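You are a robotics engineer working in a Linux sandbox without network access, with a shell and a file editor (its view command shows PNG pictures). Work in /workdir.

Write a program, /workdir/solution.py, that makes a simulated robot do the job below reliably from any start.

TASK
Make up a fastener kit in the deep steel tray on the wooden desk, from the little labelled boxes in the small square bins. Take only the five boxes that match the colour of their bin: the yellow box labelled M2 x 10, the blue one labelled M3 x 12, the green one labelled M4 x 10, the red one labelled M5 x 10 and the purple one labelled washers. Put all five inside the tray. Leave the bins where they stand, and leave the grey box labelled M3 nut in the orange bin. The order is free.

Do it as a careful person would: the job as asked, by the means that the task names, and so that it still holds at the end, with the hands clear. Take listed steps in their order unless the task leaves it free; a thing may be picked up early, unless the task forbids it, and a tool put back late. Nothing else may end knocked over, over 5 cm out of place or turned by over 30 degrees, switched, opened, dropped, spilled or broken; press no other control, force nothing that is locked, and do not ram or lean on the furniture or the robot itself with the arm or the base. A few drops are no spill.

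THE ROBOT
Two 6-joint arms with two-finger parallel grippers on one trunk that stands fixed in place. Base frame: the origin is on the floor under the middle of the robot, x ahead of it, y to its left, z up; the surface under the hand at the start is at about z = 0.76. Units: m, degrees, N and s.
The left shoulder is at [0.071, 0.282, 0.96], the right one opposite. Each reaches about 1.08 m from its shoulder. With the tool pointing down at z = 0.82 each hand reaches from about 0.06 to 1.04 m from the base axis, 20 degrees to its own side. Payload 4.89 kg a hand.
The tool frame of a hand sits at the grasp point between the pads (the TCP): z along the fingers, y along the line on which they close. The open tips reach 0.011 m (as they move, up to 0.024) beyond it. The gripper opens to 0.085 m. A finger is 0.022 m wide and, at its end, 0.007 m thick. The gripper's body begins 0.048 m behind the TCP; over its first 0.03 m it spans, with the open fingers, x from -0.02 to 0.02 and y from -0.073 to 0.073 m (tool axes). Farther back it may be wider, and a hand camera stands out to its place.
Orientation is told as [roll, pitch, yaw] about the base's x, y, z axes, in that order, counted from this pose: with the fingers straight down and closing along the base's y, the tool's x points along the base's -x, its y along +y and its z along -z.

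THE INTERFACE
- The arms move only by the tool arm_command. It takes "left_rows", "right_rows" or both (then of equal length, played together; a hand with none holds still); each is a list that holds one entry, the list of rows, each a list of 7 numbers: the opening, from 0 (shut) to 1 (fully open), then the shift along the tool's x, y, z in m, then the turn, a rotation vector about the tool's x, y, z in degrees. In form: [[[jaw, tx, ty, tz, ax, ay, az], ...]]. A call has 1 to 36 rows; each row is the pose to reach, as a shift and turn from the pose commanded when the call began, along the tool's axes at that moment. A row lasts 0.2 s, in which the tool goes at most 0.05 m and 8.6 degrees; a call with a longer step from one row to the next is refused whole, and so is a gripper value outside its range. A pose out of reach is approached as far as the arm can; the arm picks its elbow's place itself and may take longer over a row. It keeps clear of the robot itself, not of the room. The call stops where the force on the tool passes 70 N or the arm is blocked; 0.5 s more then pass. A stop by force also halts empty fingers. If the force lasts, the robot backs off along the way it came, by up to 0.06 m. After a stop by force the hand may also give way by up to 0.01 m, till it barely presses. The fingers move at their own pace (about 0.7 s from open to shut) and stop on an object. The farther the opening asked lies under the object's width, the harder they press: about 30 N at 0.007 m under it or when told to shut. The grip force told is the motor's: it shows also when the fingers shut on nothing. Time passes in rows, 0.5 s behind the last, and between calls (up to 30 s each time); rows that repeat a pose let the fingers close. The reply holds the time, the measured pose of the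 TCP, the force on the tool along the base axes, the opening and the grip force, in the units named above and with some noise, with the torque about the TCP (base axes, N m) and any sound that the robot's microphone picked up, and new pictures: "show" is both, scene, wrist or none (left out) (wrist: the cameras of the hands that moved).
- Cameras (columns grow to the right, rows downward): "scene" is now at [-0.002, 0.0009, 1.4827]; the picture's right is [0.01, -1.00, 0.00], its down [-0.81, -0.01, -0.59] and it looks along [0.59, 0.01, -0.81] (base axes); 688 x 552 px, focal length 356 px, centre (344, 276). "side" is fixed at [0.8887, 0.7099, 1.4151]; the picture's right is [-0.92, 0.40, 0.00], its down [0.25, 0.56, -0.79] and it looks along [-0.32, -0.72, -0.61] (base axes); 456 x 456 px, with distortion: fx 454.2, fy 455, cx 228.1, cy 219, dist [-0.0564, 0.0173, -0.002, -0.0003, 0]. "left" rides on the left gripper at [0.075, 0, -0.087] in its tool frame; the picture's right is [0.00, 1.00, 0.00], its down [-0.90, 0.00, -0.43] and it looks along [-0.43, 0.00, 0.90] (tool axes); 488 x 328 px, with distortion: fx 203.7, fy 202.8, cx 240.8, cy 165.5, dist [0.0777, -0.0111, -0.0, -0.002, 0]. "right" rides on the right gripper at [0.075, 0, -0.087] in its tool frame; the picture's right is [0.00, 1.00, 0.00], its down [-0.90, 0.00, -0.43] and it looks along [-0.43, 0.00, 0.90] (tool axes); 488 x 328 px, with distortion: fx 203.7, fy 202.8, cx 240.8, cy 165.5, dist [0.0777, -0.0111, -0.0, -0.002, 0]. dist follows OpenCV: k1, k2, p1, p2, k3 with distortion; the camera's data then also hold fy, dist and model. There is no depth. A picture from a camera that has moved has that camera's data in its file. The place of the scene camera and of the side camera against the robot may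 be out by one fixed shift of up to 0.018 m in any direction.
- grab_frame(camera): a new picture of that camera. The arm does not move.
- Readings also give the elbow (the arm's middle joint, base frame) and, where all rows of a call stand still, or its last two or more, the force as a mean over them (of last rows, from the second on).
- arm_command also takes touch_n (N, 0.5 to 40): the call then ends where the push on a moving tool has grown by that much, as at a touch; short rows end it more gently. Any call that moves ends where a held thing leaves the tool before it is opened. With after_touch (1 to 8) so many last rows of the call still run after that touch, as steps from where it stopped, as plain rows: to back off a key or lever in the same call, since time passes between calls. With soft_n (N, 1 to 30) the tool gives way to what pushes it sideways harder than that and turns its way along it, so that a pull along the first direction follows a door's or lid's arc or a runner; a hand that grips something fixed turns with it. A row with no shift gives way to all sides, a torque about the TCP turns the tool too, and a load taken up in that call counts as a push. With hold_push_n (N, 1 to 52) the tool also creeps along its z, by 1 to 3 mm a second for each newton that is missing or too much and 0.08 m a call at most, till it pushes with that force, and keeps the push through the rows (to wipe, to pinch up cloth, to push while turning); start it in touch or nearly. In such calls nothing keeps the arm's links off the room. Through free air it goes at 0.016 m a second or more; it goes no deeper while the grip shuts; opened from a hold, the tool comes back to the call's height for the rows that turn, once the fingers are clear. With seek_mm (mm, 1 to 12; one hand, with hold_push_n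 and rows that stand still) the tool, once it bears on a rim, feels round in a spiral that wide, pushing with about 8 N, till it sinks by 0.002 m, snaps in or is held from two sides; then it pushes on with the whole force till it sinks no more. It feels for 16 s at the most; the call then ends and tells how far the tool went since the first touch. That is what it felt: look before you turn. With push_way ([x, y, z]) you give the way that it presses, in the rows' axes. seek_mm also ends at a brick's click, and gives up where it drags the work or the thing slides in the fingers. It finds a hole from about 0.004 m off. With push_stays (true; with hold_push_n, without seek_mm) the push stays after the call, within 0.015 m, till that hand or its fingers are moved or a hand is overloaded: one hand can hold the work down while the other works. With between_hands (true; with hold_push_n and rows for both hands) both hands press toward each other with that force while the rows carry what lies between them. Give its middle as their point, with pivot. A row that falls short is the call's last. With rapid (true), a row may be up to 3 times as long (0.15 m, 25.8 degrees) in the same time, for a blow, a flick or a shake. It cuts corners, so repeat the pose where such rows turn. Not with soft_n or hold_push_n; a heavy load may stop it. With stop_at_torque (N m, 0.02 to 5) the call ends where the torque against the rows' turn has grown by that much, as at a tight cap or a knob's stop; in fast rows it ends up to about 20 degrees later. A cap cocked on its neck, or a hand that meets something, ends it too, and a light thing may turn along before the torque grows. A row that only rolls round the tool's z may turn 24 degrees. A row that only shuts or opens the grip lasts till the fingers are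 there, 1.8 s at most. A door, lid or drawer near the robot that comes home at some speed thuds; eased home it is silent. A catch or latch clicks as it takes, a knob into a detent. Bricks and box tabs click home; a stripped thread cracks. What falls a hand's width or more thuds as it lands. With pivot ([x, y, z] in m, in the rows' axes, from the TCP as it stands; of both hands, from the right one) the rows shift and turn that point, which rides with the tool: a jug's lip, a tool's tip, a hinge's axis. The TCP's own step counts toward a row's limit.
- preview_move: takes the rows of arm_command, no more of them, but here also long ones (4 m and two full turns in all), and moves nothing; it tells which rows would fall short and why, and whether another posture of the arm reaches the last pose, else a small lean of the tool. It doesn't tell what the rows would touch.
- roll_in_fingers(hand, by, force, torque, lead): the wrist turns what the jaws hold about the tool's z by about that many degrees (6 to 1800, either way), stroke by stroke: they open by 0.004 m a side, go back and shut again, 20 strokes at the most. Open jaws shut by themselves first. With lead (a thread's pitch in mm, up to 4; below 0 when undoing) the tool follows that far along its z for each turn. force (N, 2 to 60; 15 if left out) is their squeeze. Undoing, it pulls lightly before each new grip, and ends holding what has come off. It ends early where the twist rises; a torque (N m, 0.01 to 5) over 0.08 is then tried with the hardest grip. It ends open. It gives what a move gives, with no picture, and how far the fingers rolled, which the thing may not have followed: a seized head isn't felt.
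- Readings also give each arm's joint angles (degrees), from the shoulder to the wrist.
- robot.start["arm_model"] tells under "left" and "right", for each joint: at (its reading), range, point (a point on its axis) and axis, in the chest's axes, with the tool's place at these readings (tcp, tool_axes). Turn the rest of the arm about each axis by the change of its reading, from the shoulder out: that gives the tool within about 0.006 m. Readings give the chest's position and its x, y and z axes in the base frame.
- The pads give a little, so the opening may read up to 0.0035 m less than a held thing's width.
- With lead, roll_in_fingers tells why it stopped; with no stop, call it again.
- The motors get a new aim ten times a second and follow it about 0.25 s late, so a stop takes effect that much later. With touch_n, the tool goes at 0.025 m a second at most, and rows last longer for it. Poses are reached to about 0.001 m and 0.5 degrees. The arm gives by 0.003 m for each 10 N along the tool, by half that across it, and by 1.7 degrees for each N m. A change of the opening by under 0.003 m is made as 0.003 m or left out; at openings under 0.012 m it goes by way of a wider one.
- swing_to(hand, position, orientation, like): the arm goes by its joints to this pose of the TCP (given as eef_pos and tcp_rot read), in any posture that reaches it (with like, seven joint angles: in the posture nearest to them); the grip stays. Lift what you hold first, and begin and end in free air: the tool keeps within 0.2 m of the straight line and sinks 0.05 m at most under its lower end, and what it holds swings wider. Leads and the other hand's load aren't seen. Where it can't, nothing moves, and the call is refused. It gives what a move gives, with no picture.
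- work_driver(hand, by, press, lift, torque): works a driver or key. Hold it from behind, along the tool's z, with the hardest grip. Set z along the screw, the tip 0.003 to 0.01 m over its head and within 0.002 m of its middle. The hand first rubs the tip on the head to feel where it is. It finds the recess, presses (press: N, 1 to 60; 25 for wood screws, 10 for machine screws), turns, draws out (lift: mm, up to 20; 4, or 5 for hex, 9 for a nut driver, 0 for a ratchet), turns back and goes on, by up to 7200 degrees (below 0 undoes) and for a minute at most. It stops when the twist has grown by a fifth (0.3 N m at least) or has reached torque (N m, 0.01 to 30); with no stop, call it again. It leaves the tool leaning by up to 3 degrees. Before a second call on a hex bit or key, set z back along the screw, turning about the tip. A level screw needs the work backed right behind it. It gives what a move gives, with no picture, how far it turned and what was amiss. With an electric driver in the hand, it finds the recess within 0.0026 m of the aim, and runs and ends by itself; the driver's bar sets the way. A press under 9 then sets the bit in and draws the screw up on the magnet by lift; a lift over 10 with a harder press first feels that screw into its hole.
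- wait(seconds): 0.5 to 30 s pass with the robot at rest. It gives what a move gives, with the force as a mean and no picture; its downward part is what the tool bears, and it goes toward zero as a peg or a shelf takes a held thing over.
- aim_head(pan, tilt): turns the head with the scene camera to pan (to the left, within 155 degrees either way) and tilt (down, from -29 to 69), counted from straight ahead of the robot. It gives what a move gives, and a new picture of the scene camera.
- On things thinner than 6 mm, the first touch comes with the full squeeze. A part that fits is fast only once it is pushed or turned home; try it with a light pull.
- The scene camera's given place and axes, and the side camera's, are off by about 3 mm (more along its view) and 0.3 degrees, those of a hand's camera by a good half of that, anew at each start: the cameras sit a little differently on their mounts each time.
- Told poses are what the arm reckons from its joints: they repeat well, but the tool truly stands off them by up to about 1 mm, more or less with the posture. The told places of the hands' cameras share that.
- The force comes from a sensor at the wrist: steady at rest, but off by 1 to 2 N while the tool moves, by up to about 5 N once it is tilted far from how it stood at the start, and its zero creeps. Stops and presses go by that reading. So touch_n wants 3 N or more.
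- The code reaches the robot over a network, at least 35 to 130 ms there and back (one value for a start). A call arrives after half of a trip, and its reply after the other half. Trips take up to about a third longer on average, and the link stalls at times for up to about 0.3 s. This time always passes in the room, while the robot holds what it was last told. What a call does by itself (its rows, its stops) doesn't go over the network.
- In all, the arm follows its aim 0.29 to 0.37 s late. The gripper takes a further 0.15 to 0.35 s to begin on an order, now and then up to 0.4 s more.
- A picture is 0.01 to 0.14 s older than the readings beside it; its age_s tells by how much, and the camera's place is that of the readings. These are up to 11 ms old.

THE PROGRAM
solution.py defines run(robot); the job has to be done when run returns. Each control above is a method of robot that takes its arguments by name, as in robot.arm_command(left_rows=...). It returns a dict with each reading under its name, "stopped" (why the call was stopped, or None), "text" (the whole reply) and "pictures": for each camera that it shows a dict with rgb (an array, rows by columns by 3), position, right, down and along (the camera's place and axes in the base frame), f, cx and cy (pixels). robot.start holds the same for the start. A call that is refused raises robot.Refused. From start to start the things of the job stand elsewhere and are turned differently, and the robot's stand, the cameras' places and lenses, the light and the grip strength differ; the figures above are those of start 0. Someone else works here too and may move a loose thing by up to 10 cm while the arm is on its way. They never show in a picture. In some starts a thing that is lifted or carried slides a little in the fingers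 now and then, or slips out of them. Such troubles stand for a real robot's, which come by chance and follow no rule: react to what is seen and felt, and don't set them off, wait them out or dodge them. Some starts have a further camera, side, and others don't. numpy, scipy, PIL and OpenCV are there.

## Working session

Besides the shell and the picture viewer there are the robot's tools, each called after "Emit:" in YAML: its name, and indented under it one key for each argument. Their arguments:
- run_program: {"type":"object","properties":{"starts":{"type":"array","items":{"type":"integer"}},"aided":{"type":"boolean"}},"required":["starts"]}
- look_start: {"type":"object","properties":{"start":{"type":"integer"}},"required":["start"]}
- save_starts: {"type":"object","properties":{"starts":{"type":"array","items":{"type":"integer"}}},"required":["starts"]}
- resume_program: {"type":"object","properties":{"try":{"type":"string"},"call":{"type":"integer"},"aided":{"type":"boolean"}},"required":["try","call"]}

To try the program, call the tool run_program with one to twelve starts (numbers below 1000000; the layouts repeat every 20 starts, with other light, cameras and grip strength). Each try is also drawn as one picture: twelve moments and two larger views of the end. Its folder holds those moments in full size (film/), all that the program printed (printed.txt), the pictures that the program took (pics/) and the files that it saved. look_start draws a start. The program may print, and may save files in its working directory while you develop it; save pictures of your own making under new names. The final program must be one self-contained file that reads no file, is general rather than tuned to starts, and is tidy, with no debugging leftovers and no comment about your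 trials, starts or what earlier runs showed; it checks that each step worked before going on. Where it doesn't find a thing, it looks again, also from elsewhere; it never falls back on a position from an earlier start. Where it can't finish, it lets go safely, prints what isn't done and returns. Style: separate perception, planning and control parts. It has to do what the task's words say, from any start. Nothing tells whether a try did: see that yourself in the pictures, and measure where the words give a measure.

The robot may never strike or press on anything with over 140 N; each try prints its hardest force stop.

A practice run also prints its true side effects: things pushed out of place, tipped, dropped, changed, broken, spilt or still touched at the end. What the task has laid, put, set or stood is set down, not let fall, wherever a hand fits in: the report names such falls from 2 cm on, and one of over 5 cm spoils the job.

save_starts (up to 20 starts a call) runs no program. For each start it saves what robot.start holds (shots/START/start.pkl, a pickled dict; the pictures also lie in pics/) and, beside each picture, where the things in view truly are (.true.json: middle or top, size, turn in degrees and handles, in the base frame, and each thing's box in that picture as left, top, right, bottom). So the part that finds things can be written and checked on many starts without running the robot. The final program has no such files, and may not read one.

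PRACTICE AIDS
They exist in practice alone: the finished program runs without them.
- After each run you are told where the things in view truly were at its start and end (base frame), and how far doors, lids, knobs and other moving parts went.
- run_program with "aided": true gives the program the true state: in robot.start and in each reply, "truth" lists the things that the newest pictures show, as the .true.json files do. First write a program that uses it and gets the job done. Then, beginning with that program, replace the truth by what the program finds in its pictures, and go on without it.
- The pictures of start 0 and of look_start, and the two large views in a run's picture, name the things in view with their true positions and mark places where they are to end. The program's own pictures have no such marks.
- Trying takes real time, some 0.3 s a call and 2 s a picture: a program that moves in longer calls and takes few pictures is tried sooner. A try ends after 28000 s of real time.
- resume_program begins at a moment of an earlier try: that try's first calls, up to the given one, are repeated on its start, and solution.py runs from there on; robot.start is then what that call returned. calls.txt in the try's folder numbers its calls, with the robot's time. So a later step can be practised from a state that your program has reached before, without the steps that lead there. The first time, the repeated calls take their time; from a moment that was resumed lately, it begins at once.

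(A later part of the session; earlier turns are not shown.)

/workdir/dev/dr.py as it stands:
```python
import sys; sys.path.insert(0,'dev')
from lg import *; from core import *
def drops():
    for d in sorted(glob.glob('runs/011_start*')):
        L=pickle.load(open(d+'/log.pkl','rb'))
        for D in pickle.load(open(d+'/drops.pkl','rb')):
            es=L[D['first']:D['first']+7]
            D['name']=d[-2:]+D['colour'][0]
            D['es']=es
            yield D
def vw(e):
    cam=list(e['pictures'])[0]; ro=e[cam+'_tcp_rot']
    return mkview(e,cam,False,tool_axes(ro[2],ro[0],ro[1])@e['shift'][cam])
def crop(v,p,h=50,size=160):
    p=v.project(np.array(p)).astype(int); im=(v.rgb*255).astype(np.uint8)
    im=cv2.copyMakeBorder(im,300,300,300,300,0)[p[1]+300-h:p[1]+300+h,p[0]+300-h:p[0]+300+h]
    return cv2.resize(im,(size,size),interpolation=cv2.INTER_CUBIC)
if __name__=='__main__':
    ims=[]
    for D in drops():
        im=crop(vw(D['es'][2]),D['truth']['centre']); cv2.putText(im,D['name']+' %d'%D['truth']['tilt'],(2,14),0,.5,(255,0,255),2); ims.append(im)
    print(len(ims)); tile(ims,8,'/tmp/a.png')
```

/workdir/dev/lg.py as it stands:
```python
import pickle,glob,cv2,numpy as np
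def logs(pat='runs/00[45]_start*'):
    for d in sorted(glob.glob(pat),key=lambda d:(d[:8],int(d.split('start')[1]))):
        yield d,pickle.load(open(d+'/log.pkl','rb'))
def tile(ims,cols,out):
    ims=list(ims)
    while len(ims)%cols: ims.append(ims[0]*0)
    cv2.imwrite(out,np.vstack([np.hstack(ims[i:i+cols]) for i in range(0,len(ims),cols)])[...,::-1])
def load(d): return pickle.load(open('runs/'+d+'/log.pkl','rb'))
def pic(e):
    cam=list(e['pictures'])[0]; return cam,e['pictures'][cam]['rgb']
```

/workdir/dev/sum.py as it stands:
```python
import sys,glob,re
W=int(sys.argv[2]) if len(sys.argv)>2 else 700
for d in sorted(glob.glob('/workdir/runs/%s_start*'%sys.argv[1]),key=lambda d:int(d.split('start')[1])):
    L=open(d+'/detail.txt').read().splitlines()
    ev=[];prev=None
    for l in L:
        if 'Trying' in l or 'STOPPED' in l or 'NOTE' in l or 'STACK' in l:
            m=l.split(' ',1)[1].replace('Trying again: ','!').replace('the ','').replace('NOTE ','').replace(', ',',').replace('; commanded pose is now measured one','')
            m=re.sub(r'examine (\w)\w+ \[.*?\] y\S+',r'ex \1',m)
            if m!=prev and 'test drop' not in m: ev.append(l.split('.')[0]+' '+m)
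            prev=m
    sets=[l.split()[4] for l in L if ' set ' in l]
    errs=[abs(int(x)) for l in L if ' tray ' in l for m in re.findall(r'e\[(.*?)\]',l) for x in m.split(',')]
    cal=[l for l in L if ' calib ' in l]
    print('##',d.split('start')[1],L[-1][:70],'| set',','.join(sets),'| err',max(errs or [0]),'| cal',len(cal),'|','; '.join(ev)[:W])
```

Emit:
run_program:
  starts: [60,61,62,63,64,65]
  aided: true

```text
start 60: the program ran to its end; ended at 353 s after 198 calls; force stops 0; side effects: none; picture: runs/012_start60/film.png
truly, at the start (base frame, m): screw box middle [0.68, 0.24, 0.776], turned -90.0 degrees; ultrasonic tank middle [0.687, 0.081, 0.795], turned 89.0 degrees; screw box middle [0.82, 0.24, 0.776], turned -90.0 degrees; screw box middle [0.68, -0.14, 0.776], turned -90.0 degrees; screw box middle [0.68, -0.28, 0.776], turned -90.0 degrees; washer box middle [0.8, -0.21, 0.776], turned -90.0 degrees; nut box middle [0.67, 0.38, 0.776], turned -90.0 degrees; printed bin middle [0.68, 0.24, 0.78], turned -90.0 degrees; printed bin middle [0.67, 0.38, 0.78], turned -90.0 degrees; printed bin middle [0.68, -0.28, 0.78], turned -90.0 degrees; printed bin middle [0.68, -0.14, 0.78], turned -90.0 degrees; printed bin middle [0.82, 0.24, 0.78], turned -90.0 degrees; printed bin middle [0.8, -0.21, 0.78], turned -90.0 degrees
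truly, at the end (base frame, m): screw box middle [0.716, 0.14, 0.776], turned 179.0 degrees; ultrasonic tank middle [0.687, 0.081, 0.795], turned 89.0 degrees; screw box middle [0.66, 0.141, 0.776], turned 179.0 degrees; screw box middle [0.713, 0.021, 0.776], turned -1.0 degrees; screw box middle [0.672, 0.081, 0.776], turned 179.0 degrees; washer box middle [0.657, 0.022, 0.776], turned -1.0 degrees; nut box middle [0.67, 0.38, 0.776], turned -90.0 degrees; printed bin middle [0.67, 0.38, 0.78], turned -90.0 degrees; printed bin middle [0.68, -0.28, 0.78], turned -90.0 degrees; printed bin middle [0.68, 0.24, 0.78], turned -90.0 degrees; gooseneck holder middle [0.843, 0.389, 0.801], turned -90.0 degrees; needle-nose pliers middle [0.806, 0.498, 0.765], turned -140.0 degrees; soldering iron middle [0.941, 0.463, 0.869], turned -6.0 degrees; printed bin middle [0.82, 0.24, 0.78], turned -90.0 degrees; printed bin middle [0.681, -0.132, 0.78], turned -83.0 degrees; printed bin middle [0.8, -0.21, 0.78], turned -90.0 degrees
truly, parts that move: soldering station heat dial turns from 0 (shut) to 180 (open) degrees: 0 at the start, 0 to 0 on the way, 0 at the end; soldering station power switch turns from -12 (shut) to 12 (open) degrees: -12 at the start, -12 to -12 on the way, -12 at the end
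352.6 All five boxes are in the tray.

start 61: the program ran to its end; ended at 524 s after 260 calls; force stops 0; side effects: none; picture: runs/012_start61/film.png
truly, at the start (base frame, m): screw box middle [0.68, 0.29, 0.776], turned -90.0 degrees; ultrasonic tank middle [0.778, 0.076, 0.795], turned -79.0 degrees; screw box middle [0.82, 0.29, 0.776], turned -90.0 degrees; screw box middle [0.68, -0.09, 0.776], turned -90.0 degrees; screw box middle [0.68, -0.23, 0.776], turned -90.0 degrees; washer box middle [0.8, -0.16, 0.776], turned -90.0 degrees; nut box middle [0.67, 0.43, 0.776], turned -90.0 degrees; printed bin middle [0.68, 0.29, 0.78], turned -90.0 degrees; printed bin middle [0.67, 0.43, 0.78], turned -90.0 degrees; printed bin middle [0.82, 0.29, 0.78], turned -90.0 degrees; gooseneck holder middle [0.843, 0.439, 0.801], turned -90.0 degrees; printed bin middle [0.68, -0.23, 0.78], turned -90.0 degrees; soldering iron middle [0.941, 0.513, 0.869], turned -6.0 degrees; printed bin middle [0.68, -0.09, 0.78], turned -90.0 degrees; needle-nose pliers middle [0.806, 0.548, 0.765], turned -140.0 degrees; iron cord middle [0.954, 0.177, 0.795]
truly, at the end (base frame, m): screw box middle [0.789, 0.146, 0.783], turned -168.0 degrees; ultrasonic tank middle [0.776, 0.075, 0.795], turned -79.0 degrees; screw box middle [0.813, 0.021, 0.776], turned -169.0 degrees; screw box middle [0.758, 0.01, 0.776], turned 11.0 degrees; screw box middle [0.737, 0.126, 0.776], turned 10.0 degrees; washer box middle [0.794, 0.084, 0.776], turned 11.0 degrees; nut box middle [0.67, 0.43, 0.776], turned -90.0 degrees; printed bin middle [0.67, 0.43, 0.78], turned -90.0 degrees; printed bin middle [0.68, 0.29, 0.78], turned -90.0 degrees; printed bin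 middle [0.68, -0.23, 0.78], turned -90.0 degrees; gooseneck holder middle [0.843, 0.439, 0.801], turned -90.0 degrees; printed bin middle [0.82, 0.29, 0.78], turned -90.0 degrees; needle-nose pliers middle [0.806, 0.548, 0.765], turned -140.0 degrees; soldering iron middle [0.941, 0.513, 0.869], turned -6.0 degrees; flux brush middle [0.865, -0.46, 0.769], turned -90.0 degrees; lithium cell middle [0.898, -0.381, 0.769], turned -85.0 degrees
truly, parts that move: soldering station heat dial turns from 0 (shut) to 180 (open) degrees: 0 at the start, 0 to 0 on the way, 0 at the end; soldering station power switch turns from -12 (shut) to 12 (open) degrees: -12 at the start, -12 to -12 on the way, -12 at the end
524.1 All five boxes are in the tray.

start 62: the program ran to its end; ended at 291 s after 202 calls; force stops 0; side effects: none; picture: runs/012_start62/film.png
truly, at the start (base frame, m): screw box middle [0.68, 0.29, 0.776], turned -90.0 degrees; ultrasonic tank middle [0.719, 0.078, 0.795], turned 177.0 degrees; screw box middle [0.82, 0.29, 0.776], turned -90.0 degrees; screw box middle [0.68, -0.09, 0.776], turned -90.0 degrees; screw box middle [0.68, -0.23, 0.776], turned -90.0 degrees; washer box middle [0.8, -0.16, 0.776], turned -90.0 degrees; nut box middle [0.67, 0.43, 0.776], turned -90.0 degrees; printed bin middle [0.68, -0.23, 0.78], turned -90.0 degrees; printed bin middle [0.68, -0.09, 0.78], turned -90.0 degrees; printed bin middle [0.8, -0.16, 0.78], turned -90.0 degrees; printed bin middle [0.68, 0.29, 0.78], turned -90.0 degrees; printed bin middle [0.67, 0.43, 0.78], turned -90.0 degrees; driver board middle [0.905, -0.26, 0.764], turned -82.0 degrees; solder reel middle [0.912, -0.16, 0.796], turned -90.0 degrees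; lithium cell middle [0.898, -0.381, 0.769], turned -85.0 degrees
truly, at the end (base frame, m): screw box middle [0.779, 0.101, 0.776], turned -93.0 degrees; ultrasonic tank middle [0.719, 0.078, 0.795], turned 177.0 degrees; screw box middle [0.661, 0.109, 0.776], turned -93.0 degrees; screw box middle [0.776, 0.047, 0.776], turned -93.0 degrees; screw box middle [0.657, 0.053, 0.776], turned -93.0 degrees; washer box middle [0.719, 0.077, 0.776], turned -94.0 degrees; nut box middle [0.67, 0.43, 0.776], turned -90.0 degrees; printed bin middle [0.67, 0.43, 0.78], turned -90.0 degrees; printed bin middle [0.68, 0.29, 0.78], turned -90.0 degrees; printed bin middle [0.68, -0.23, 0.78], turned -90.0 degrees; gooseneck holder middle [0.843, 0.439, 0.801], turned -90.0 degrees; printed bin middle [0.82, 0.29, 0.78], turned -90.0 degrees; needle-nose pliers middle [0.806, 0.548, 0.765], turned -140.0 degrees; flux brush middle [0.865, -0.46, 0.769], turned -90.0 degrees; soldering iron middle [0.941, 0.513, 0.869], turned -6.0 degrees; lithium cell middle [0.898, -0.381, 0.769], turned -85.0 degrees
truly, parts that move: soldering station heat dial turns from 0 (shut) to 180 (open) degrees: 0 at the start, 0 to 0 on the way, 0 at the end; soldering station power switch turns from -12 (shut) to 12 (open) degrees: -12 at the start, -12 to -12 on the way, -12 at the end
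290.7 All five boxes are in the tray.

start 63: the program ran to its end; ended at 477 s after 272 calls; force stops 0; side effects: none; picture: runs/012_start63/film.png
truly, at the start (base frame, m): screw box middle [0.73, 0.24, 0.776], turned -90.0 degrees; ultrasonic tank middle [0.726, 0.087, 0.795], turned 16.0 degrees; screw box middle [0.87, 0.24, 0.776], turned -90.0 degrees; screw box middle [0.73, -0.14, 0.776], turned -90.0 degrees; screw box middle [0.73, -0.28, 0.776], turned -90.0 degrees; washer box middle [0.85, -0.21, 0.776], turned -90.0 degrees; nut box middle [0.72, 0.38, 0.776], turned -90.0 degrees; printed bin middle [0.72, 0.38, 0.78], turned -90.0 degrees; printed bin middle [0.73, 0.24, 0.78], turned -90.0 degrees; gooseneck holder middle [0.893, 0.389, 0.801], turned -90.0 degrees; printed bin middle [0.73, -0.28, 0.78], turned -90.0 degrees; printed bin middle [0.87, 0.24, 0.78], turned -90.0 degrees; soldering iron middle [0.991, 0.463, 0.869], turned -6.0 degrees; printed bin middle [0.73, -0.14, 0.78], turned -90.0 degrees; needle-nose pliers middle [0.856, 0.498, 0.765], turned -140.0 degrees; usb stick middle [0.934, 0.449, 0.764], turned 110.0 degrees
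truly, at the end (base frame, m): screw box middle [0.776, 0.13, 0.776], turned -75.0 degrees; ultrasonic tank middle [0.726, 0.087, 0.795], turned 16.0 degrees; screw box middle [0.654, 0.096, 0.783], turned -72.0 degrees; screw box middle [0.79, 0.076, 0.776], turned -74.0 degrees; screw box middle [0.716, 0.105, 0.776], turned 105.0 degrees; washer box middle [0.675, 0.045, 0.776], turned -75.0 degrees; nut box middle [0.72, 0.38, 0.776], turned -90.0 degrees; printed bin middle [0.72, 0.38, 0.78], turned -90.0 degrees; printed bin middle [0.73, -0.28, 0.78], turned -90.0 degrees; printed bin middle [0.73, 0.239, 0.78], turned -90.0 degrees; gooseneck holder middle [0.893, 0.389, 0.801], turned -90.0 degrees; needle-nose pliers middle [0.856, 0.498, 0.765], turned -140.0 degrees; printed bin middle [0.731, -0.141, 0.78], turned -90.0 degrees; printed bin middle [0.85, -0.21, 0.78], turned -90.0 degrees; printed bin middle [0.874, 0.239, 0.78], turned -92.0 degrees; soldering iron middle [0.991, 0.463, 0.869], turned -6.0 degrees
truly, parts that move: soldering station heat dial turns from 0 (shut) to 180 (open) degrees: 0 at the start, 0 to 0 on the way, 0 at the end; cordless drill trigger slides from 0 (shut) to 8 (open) mm: -0 at the start, -0 to -0 on the way, -0 at the end; soldering station power switch turns from -12 (shut) to 12 (open) degrees: -12 at the start, -12 to -12 on the way, -12 at the end
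477.0 All five boxes are in the tray.

start 64: the program ran to its end; ended at 408 s after 233 calls; force stops 0; side effects: none; picture: runs/012_start64/film.png
truly, at the start (base frame, m): screw box middle [0.73, 0.29, 0.776], turned -90.0 degrees; ultrasonic tank middle [0.738, 0.147, 0.795], turned 175.0 degrees; screw box middle [0.87, 0.29, 0.776], turned -90.0 degrees; screw box middle [0.73, -0.09, 0.776], turned -90.0 degrees; screw box middle [0.73, -0.23, 0.776], turned -90.0 degrees; washer box middle [0.85, -0.16, 0.776], turned -90.0 degrees; nut box middle [0.72, 0.43, 0.776], turned -90.0 degrees; printed bin middle [0.73, 0.29, 0.78], turned -90.0 degrees; printed bin middle [0.72, 0.43, 0.78], turned -90.0 degrees; printed bin middle [0.73, -0.23, 0.78], turned -90.0 degrees; printed bin middle [0.73, -0.09, 0.78], turned -90.0 degrees
truly, at the end (base frame, m): screw box middle [0.799, 0.17, 0.776], turned -94.0 degrees; ultrasonic tank middle [0.738, 0.147, 0.795], turned 175.0 degrees; screw box middle [0.74, 0.146, 0.79], turned -5.0 degrees; screw box middle [0.795, 0.114, 0.776], turned -94.0 degrees; screw box middle [0.676, 0.125, 0.776], turned -95.0 degrees; washer box middle [0.681, 0.18, 0.776], turned -95.0 degrees; nut box middle [0.72, 0.43, 0.776], turned -90.0 degrees; printed bin middle [0.72, 0.43, 0.78], turned -90.0 degrees; printed bin middle [0.729, 0.29, 0.78], turned -91.0 degrees; printed bin middle [0.73, -0.23, 0.78], turned -90.0 degrees; gooseneck holder middle [0.893, 0.439, 0.801], turned -90.0 degrees; needle-nose pliers middle [0.856, 0.548, 0.765], turned -140.0 degrees; printed bin middle [0.881, 0.284, 0.78], turned -80.0 degrees; flux brush middle [0.915, -0.46, 0.769], turned -90.0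 degrees; printed bin middle [0.73, -0.09, 0.78], turned -90.0 degrees
truly, parts that move: soldering station heat dial turns from 0 (shut) to 180 (open) degrees: 0 at the start, 0 to 0 on the way, 0 at the end; cordless drill trigger slides from 0 (shut) to 8 (open) mm: -0 at the start, -0 to -0 on the way, -0 at the end; soldering station power switch turns from -12 (shut) to 12 (open) degrees: -12 at the start, -12 to -12 on the way, -12 at the end
407.5 All five boxes are in the tray.

start 65: the program ran to its end; ended at 330 s after 214 calls; force stops 0; side effects: none; picture: runs/012_start65/film.png
truly, at the start (base frame, m): screw box middle [0.68, 0.24, 0.776], turned -90.0 degrees; ultrasonic tank middle [0.749, 0.018, 0.795], turned 72.0 degrees; screw box middle [0.82, 0.24, 0.776], turned -90.0 degrees; screw box middle [0.68, -0.14, 0.776], turned -90.0 degrees; screw box middle [0.68, -0.28, 0.776], turned -90.0 degrees; washer box middle [0.8, -0.21, 0.776], turned -90.0 degrees; nut box middle [0.67, 0.38, 0.776], turned -90.0 degrees; printed bin middle [0.68, 0.24, 0.78], turned -90.0 degrees; printed bin middle [0.67, 0.38, 0.78], turned -90.0 degrees; printed bin middle [0.68, -0.28, 0.78], turned -90.0 degrees; printed bin middle [0.82, 0.24, 0.78], turned -90.0 degrees; printed bin middle [0.68, -0.14, 0.78], turned -90.0 degrees; printed bin middle [0.8, -0.21, 0.78], turned -90.0 degrees; gooseneck holder middle [0.843, 0.389, 0.801], turned -90.0 degrees
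truly, at the end (base frame, m): screw box middle [0.793, 0.066, 0.776], turned 162.0 degrees; ultrasonic tank middle [0.749, 0.018, 0.795], turned 72.0 degrees; screw box middle [0.74, 0.083, 0.776], turned 162.0 degrees; screw box middle [0.756, -0.048, 0.776], turned -19.0 degrees; screw box middle [0.702, -0.029, 0.776], turned -18.0 degrees; washer box middle [0.749, 0.017, 0.776], turned -19.0 degrees; nut box middle [0.67, 0.38, 0.776], turned -90.0 degrees; printed bin middle [0.67, 0.38, 0.78], turned -90.0 degrees; printed bin middle [0.68, -0.28, 0.78], turned -90.0 degrees; printed bin middle [0.68, 0.24, 0.78], turned -90.0 degrees; gooseneck holder middle [0.843, 0.389, 0.801], turned -90.0 degrees; needle-nose pliers middle [0.806, 0.498, 0.765], turned -140.0 degrees; printed bin middle [0.68, -0.14, 0.78], turned -90.0 degrees; soldering iron middle [0.941, 0.463, 0.869], turned -6.0 degrees; printed bin middle [0.82, 0.24, 0.78], turned -90.0 degrees; printed bin middle [0.8, -0.205, 0.78], turned -90.0 degrees
truly, parts that move: soldering station heat dial turns from 0 (shut) to 180 (open) degrees: 0 at the start, 0 to 0 on the way, 0 at the end; soldering station power switch turns from -12 (shut) to 12 (open) degrees: -12 at the start, -12 to -12 on the way, -12 at the end
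329.5 All five boxes are in the tray.
```

```bash
cd /workdir && python dev/sum.py 012 1100
```

```text
## 60 352.6 All five boxes are in the tray. | set 4.2,17.2,-0.1,4.1,0.3 | err 1 | cal 2 | 180 DROP red 0.31; 184 ex r h24 f0 t0 s0.73 e[1,-1,0]T180; 208 DROP purple 0.48; 213 ex p h24U f-4 t0 s0.78 e[0,0,0]; 221 nudge ([18.0,10.0],[0.0,0.0]); 281 ex r h24 f0 t0 s0.71 e[0,-2,0]T180; 322 ex r h24 f0 t0 s0.51 e[0,0,0]T180
## 61 524.1 All five boxes are in the tray. | set -0.3,0.2,-0.3,0.3,0.2 | err 6 | cal 2 | 34 DROP yellow 0.62; 41 examine yellow None; 83 ex y h38 f0 t0 s0.57 e[1,-1,0]T87; 95 ex y h38 f0 t0 s0.59 e[1,-1,0]T87; 95 nudge ([16.0,0.0],[0.0,0.0]); 118 ex y h38 f0 t0 s0.63 e[1,-1,0]T87; 129 ex y h38 f0 t0 s0.63 e[0,-1,0]T87; 129 nudge ([10.0,4.0],[0.0,0.0]); 151 ex y h38 f0 t0 s0.67 e[1,-1,0]T87; 162 ex y h38 f0 t0 s0.70 e[0,0,0]T87; 196 ex y h38 f0 t0 s0.78 e[2,1,0]T87; 221 ex y h52 f-12 t25 s0.55 e[0,6,-5]T87; 286 ex y h38 f0 t0 s0.51 e[-1,1,0]T87; 483 DROP purple 0.0; 489 ex p h24U f0 t0 s0.84 e[0,0,0]
## 62 290.7 All five boxes are in the tray. | set 5.3,0.0,0.5,0.4,2.8 | err 1 | cal 2 | 69 STOPPED stopped in row 3 (left hand): held thing left tool; 69 !a box slipped out of fingers.; 73 ex b h24U f0 t0 s0.82 e[1,0,0]; 81 nudge ([12.0,2.0],[0.0,0.0]); 160 DROP green 0.0; 165 ex g h24U f0 t0 s0.90 e[0,0,0]; 174 nudge ([-4.0,-2.0],[0.0,0.0])
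## 63 477.0 All five boxes are in the tray. | set 0.6,1.0,0.4,0.3,0.8 | err 1 | cal 2 | 31 DROP yellow 0.0; 36 ex y h24U f0 t0 s0.81 e[0,0,0]; 44 nudge ([-7.0,-3.0],[0.0,0.0]); 99 STOPPED stopped in row 3 (left hand): held thing left tool; 99 !a box slipped out of fingers.; 103 ex b h38 f0 t0 s0.82 e[1,1,0]T87; 181 DROP red 0.45; 185 examine red None; 222 ex r h24 f-4 t0 s0.80 ; 276 ex b h38 f0 t0 s0.80 ; 312 ex b h38 f0 t0 s0.71 ; 337 ex b h38 f0 t0 s0.59 ; 359 ex b h38 f0 t0 s0.53 ; 395 ex r h24 f-4 t0 s0.79 ; 395 nudge ([7.0,-21.0],[0.0,0.0]); 415 ex r h24 f-4 t0 s0.83 e[1,-1,0]T180; 426 ex r h24 f-4 t0 s0.82 e[1,-1,0]T180; 466 ex r h24 f0 t0 s0.77 e[0,1,0]T180
## 64 407.5 All five boxes are in the tray. | set 0.4,-0.8,-0.2,0.2,0.9 | err 3 | cal 2 | 33 DROP yellow 0.0; 39 ex y h24U f0 t0 s0.84 e[0,0,0]; 47 nudge ([13.0,-3.0],[0.0,0.0]); 108 DROP blue 0.18; 112 ex b h24U f0 t0 s0.42 e[-38,14,-14]T87; 156 ex b h52 f0 t0 s0.79 e[0,-1,0]T87; 325 ex b h52 f0 t0 s0.77 e[0,-2,0]T87; 325 nudge ([-3.0,12.0],[0.0,0.0]); 349 ex b h52 f0 t0 s0.78 e[0,-2,0]T87; 361 ex b h52 f0 t0 s0.76 e[0,-2,0]T87; 397 ex b h52 f0 t0 s0.69 e[0,0,0]T87
## 65 329.5 All five boxes are in the tray. | set 7.6,3.2,0.3,4.8,7.8 | err 1 | cal 2 | 36 DROP yellow 0.98; 41 ex y h24U f0 t0 s0.78 e[0,0,0]; 250 DROP purple 0.0; 256 ex p h24U f0 t0 s0.87 e[0,0,0]; 265 nudge ([4.0,0.0],[0.0,0.0]); 287 STOPPED stopped in row 3 (right hand): held thing left tool; 287 !a box slipped out of fingers.; 292 ex p h24U f0 t0 s0.87 e[-1,0,0]
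```

```bash
cd /workdir && sed -n '/^196/,$p' runs/012_start61/detail.txt | cut -c1-210 | head -50; python - <<'E'
import sys; sys.path.insert(0,'dev')
from dr import *
ims=[]
for s in range(60,66):
    L=load('012_start%d'%s); e=[e for e in L if 'look_at_tray' in e['where']][-1]
    ims.append(pic(e)[1][:220,110:380])
tile(ims,3,'/tmp/a.png')
E
```

```text
196.9 NOTE examine yellow [779, 75] y11 h38 f0 t0 s0.78 e[2, 1, 0]T87
215.3 slid yellow
216.6 tray [0.777 0.075] -78.9 e[1, 0, 0] s0.80 | y [-67, 28] 0 s0.78ODD e[2, 0, 0]T87;
221.4 NOTE examine yellow [789, 152] y-80 h52 f-12 t25 s0.55 e[0, 6, -5]T87
286.2 NOTE examine yellow [788, 147] y13 h38 f0 t0 s0.51 e[-1, 1, 0]T87
320.8 measure blue [820, 290] y-90 h24U f0 t0 s0.83 e[0, 0, 0]
320.8 grip (np.float64(0.044), 3.3)
329.1 shut True 0.0376
333.4 tray [0.776 0.075] -79.1 e[0, 0, 0] s0.70 | y [-68, 25] 2 s0.51ODD e[-1, 1, 0]T87;
340.1 set blue True 0.2 
344.0 tray [0.777 0.075] -79.1 e[1, 0, 0] s0.81 | y [-68, 25] 2 s0.51ODD e[-1, 1, 0]T87; b [0, 0] -0 s0.90 e[1, 1, 0];
356.9 slid blue
358.3 tray [0.776 0.075] -79.0 e[0, 0, 0] s0.81 | y [-68, 25] 2 s0.51ODD e[-1, 1, 0]T87; b [60, 26] 0 s0.84 e[1, 0, 0];
380.0 calib right [ 0.9  0.9 -0.9]
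381.3 measure green [680, -90] y90 h24U f0 t0 s0.93 e[0, 0, 0]
381.3 grip (np.float64(0.044), 3.3)
389.5 shut True 0.0376
394.5 tray [0.776 0.075] -79.2 e[0, 0, 0] s0.64 | y [-68, 25] 2 s0.51ODD e[-1, 1, 0]T87; b [61, 27] -2 s0.63 e[1, 0, 0];
401.2 set green True -0.3 
406.0 tray [0.776 0.075] -79.1 e[0, 0, 0] s0.75 | y [-68, 26] 2 s0.51ODD e[-1, 1, 0]T87; b [60, 27] -0 s0.75 e[0, 0, 0]; g [-8, 2] -0 s0.77 e[0, 0, 0];
419.5 slid green
421.1 tray [0.776 0.075] -79.0 e[0, 0, 0] s0.72 | y [-68, 26] 2 s0.51ODD e[-1, 1, 0]T87; b [60, 27] -1 s0.74 e[1, 0, 0]; g [60, -30] 0 s0.78 e[0, 0, 0];
426.6 measure red [680, -230] y-90 h24U f0 t0 s0.83 e[0, 0, 0]
426.6 grip (np.float64(0.044), 3.5)
435.0 shut True 0.0376
439.9 tray [0.776 0.075] -79.2 e[0, 0, 0] s0.65 | y [-69, 25] 2 s0.51ODD e[-1, 1, 0]T87; b [60, 27] -1 s0.63 e[1, 0, 0]; g [60, -30] 1 s0.83 e[0, 0, 0];
446.8 set red True 0.3 
450.7 tray [0.776 0.075] -78.8 e[0, 0, 0] s0.75 | y [-68, 26] 2 s0.51ODD e[-1, 1, 0]T87; b [60, 27] -2 s0.76 e[1, 0, 0]; g [60, -30] -1 s0.82 e[0, 1, 0]; r [-5, 1] -1 s0.84 e[0, 0, 0];
464.1 slid red
465.7 tray [0.776 0.075] -79.1 e[0, 0, 0] s0.70 | y [-68, 25] 2 s0.51ODD e[-1, 1, 0]T87; b [60, 27] -1 s0.75 e[1, 0, 0]; g [60, -30] 1 s0.81 e[0, 0, 0]; r [-57, -29] -0 s0.82 e[-1, 0, 0];
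471.3 measure purple [800, -160] y-89 h24U f0 t0 s0.82 e[0, 0, 0]
471.3 grip (np.float64(0.044), 3.4)
479.6 shut True 0.0376
483.5 NOTE DROP purple 0.0
483.5 Trying again: test drop.
489.6 NOTE examine purple [800, -158] y-89 h24U f0 t0 s0.84 e[0, 0, 0]
497.5 measure purple [799, -158] y90 h24U f0 t0 s0.82 e[-1, 0, 0]
497.5 grip (np.float64(0.044), 2.9)
504.4 shut True 0.0381
509.4 tray [0.776 0.075] -79.2 e[0, 0, 0] s0.65 | y [-68, 25] 2 s0.51ODD e[-1, 1, 0]T87; b [60, 27] -2 s0.66 e[0, 0, 0]; g [60, -30] 0 s0.83 e[0, 0, 0]; r [-57, -29] -2 s0.85 e[0, 0, 0];
516.3 set purple True 0.2 
520.2 tray [0.775 0.075] -79.9 e[-1, 0, 0] s0.75 | y [-69, 25] 3 s0.51ODD e[-1, 1, 0]T87; b [60, 28] 0 s0.75 e[1, 0, 0]; g [60, -28] 1 s0.82 e[0, 1, 0]; r [-57, -29] 0 s0.84 e[-1, 0, 0]; p [-6, 21] 2 s0.73 e[1,
524.1 All five boxes are in the tray.
```

View /tmp/a.png

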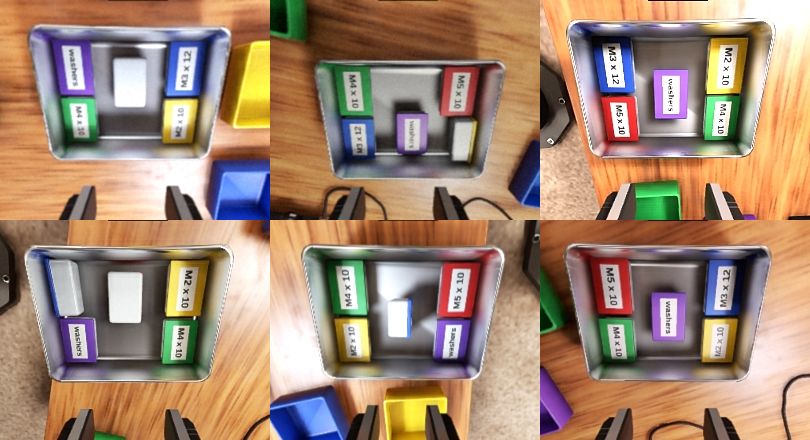

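```bash
cd /workdir; wc -l src/*; cat dev/build.sh; cat src/a_head.py
```

```text
  159 src/a_head.py
  431 src/b_perc.py
  222 src/c_plan.py
  151 src/d_ctl.py
  426 src/e_job.py
 1389 total
#!/bin/bash
# build.sh [final|extra dev files...]
cd /workdir
if [ "$1" = final ]; then cat src/[a-e]_*.py > solution.py; else cat src/[a-e]_*.py dev/wrap.py "$@" > solution.py; fi
python -c "import ast;ast.parse(open('solution.py').read())" && wc -l solution.py
"""Make up a fastener kit: move five coloured boxes from their bins into the steel tray.

The tray is too deep for the open hand to reach into its corners. So each box is set down in
the middle and then slid into a corner by its lid, which leaves the middle free for the next.
A box that slips out of the fingers is looked for, taken as it lies, and set down in the tray.

Lengths are in metres and angles in degrees, in the base frame unless said otherwise.
"""
import itertools
from dataclasses import dataclass, replace

import cv2
import numpy as np
from scipy.spatial.transform import Rotation

# The things of the job.
COLOURS = ("yellow", "blue", "green", "red", "purple")
HUES = {"yellow": (52, 11), "blue": (220, 18), "green": (137, 30), "red": (359, 9),
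        "purple": (271, 18), "orange": (21, 12)}  # middle and spread
DESK_Z = 0.76
FLOOR_Z = DESK_Z + 0.004  # inside a bin or the tray
BOX_SIZE = np.array([0.052, 0.038, 0.024])
BODY_SIZE = np.array([0.049, 0.035, 0.021])  # the pale part under the lid
LID_THICKNESS = BOX_SIZE[2] - BODY_SIZE[2]
LABEL_HALF = np.array([0.020, 0.009])
BIN_SIZE = np.array([0.084, 0.084, 0.04])
BIN_WALL = 0.004
BIN_RIM_Z = DESK_Z + BIN_SIZE[2]
TRAY_SIZE = np.array([0.1686, 0.1184, 0.07])
TRAY_WALL = 0.0018
TRAY_INNER_HALF = TRAY_SIZE[:2] / 2 - TRAY_WALL
TRAY_RIM_Z = DESK_Z + TRAY_SIZE[2]

# The hand.
FULL_OPENING = 0.085
TIP_LENGTH = 0.0235  # beyond the TCP, with the fingers on a box or shut
GRIP_HEIGHT = 0.026  # of the TCP over a held box's foot; the tips then stay just above that foot
GRIP_PLAY = 0.006  # how much wider than a box the fingers stand around it
FINGER_PROFILE = ((0.0, 0.011, 0.0125), (0.04, 0.0175, 0.032))  # from tip, half width, thickness

# Heights of the TCP.
HOVER_Z = TRAY_RIM_Z + 0.05
CARRY_Z = TRAY_RIM_Z + 0.06
CLOSE_LOOK_Z = TRAY_RIM_Z + 0.07
TRAY_LOOK_Z = TRAY_RIM_Z + 0.115
WIDE_LOOK_Z = TRAY_RIM_Z + 0.15
PARK_Z = TRAY_RIM_Z + 0.23


# ---------------------------------------------------------------------------------------------
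# Geometry
# ---------------------------------------------------------------------------------------------

def wrap(angle, period=360.0):
    return (angle + period / 2) % period - period / 2


def turn_2d(yaw):
    c, s = np.cos(np.radians(yaw)), np.sin(np.radians(yaw))
    return np.array([[c, -s], [s, c]])


def tool_axes(yaw, roll=0.0, pitch=0.0):
    """The tool's x, y and z as columns, for an orientation as the robot tells it."""
    turn = Rotation.from_euler("xyz", [roll, pitch, yaw], degrees=True)
    return turn.as_matrix() @ np.diag([-1.0, 1.0, -1.0])


def distance(a, b):
    return np.linalg.norm(np.asarray(a) - b, axis=-1)


def grid(*axes):
    """Every combination of the values on the axes, one to a row."""
    return np.stack(np.meshgrid(*axes, indexing="ij"), -1).reshape(-1, len(axes))


def span(half, step):
    count = int(round(half / step))
    return np.arange(-count, count + 1) * step


def square(half, step):
    return grid(span(half, step), span(half, step))


def corners(half):
    return grid(*[(-h, h) for h in half])


def at_height(points, z):
    points = np.asarray(points, float)
    return np.concatenate([points, np.full(points.shape[:-1] + (1,), z)], -1)


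def poses_at(places, yaw, lean=(0.0, 0.0)):
    """Poses (x, y, z, yaw, pitch, roll) at these places, all turned alike."""
    return np.c_[places, np.tile((yaw, *lean), (len(places), 1))]


def place(poses, points):
    """Points of a model at each pose: poses by points by 3."""
    poses = np.atleast_2d(poses)
    turns = Rotation.from_euler("ZYX", poses[:, 3:], degrees=True).as_matrix()
    return np.asarray(points) @ turns.transpose(0, 2, 1) + poses[:, None, :3]


@dataclass(eq=False)
class Thing:
    """A block: its middle, its yaw, and its size along its own two level axes and upward."""
    centre: np.ndarray
    yaw: float
    size: np.ndarray
    score: float = 0.0  # how well it fitted the pictures, up to 1
    tilt: float = 0.0
    lid_up: bool = True

    @property
    def xy(self):
        return self.centre[:2]

    @property
    def half(self):
        return self.size[:2] / 2

    @property
    def top(self):
        return self.centre[2] + self.size[2] / 2

    @property
    def foot(self):
        return self.centre[2] - self.size[2] / 2

    @property
    def upright(self):
        return self.lid_up and self.tilt < 3

    def to_local(self, xy):
        return (np.asarray(xy) - self.xy) @ turn_2d(self.yaw)

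    def to_base(self, uv):
        return self.xy + np.asarray(uv) @ turn_2d(self.yaw).T

    def covers(self, xy, margin=0.0):
        return np.all(np.abs(self.to_local(xy)) <= self.half + margin, axis=-1)

    def put(self, xy, foot, yaw):
        """The same block, standing level somewhere else."""
        return replace(self, centre=np.r_[xy, foot + self.size[2] / 2], yaw=yaw, tilt=0.0)

    def crosswise(self):
        """The same block, with its level axes swapped."""
        return replace(self, yaw=self.yaw + 90, size=self.size[[1, 0, 2]])


def thing_under(pose, size, score):
    """The level block whose top face has this pose."""
    return Thing(pose[:3] - (0, 0, size[2] / 2), wrap(pose[3], 180), size, score)
```

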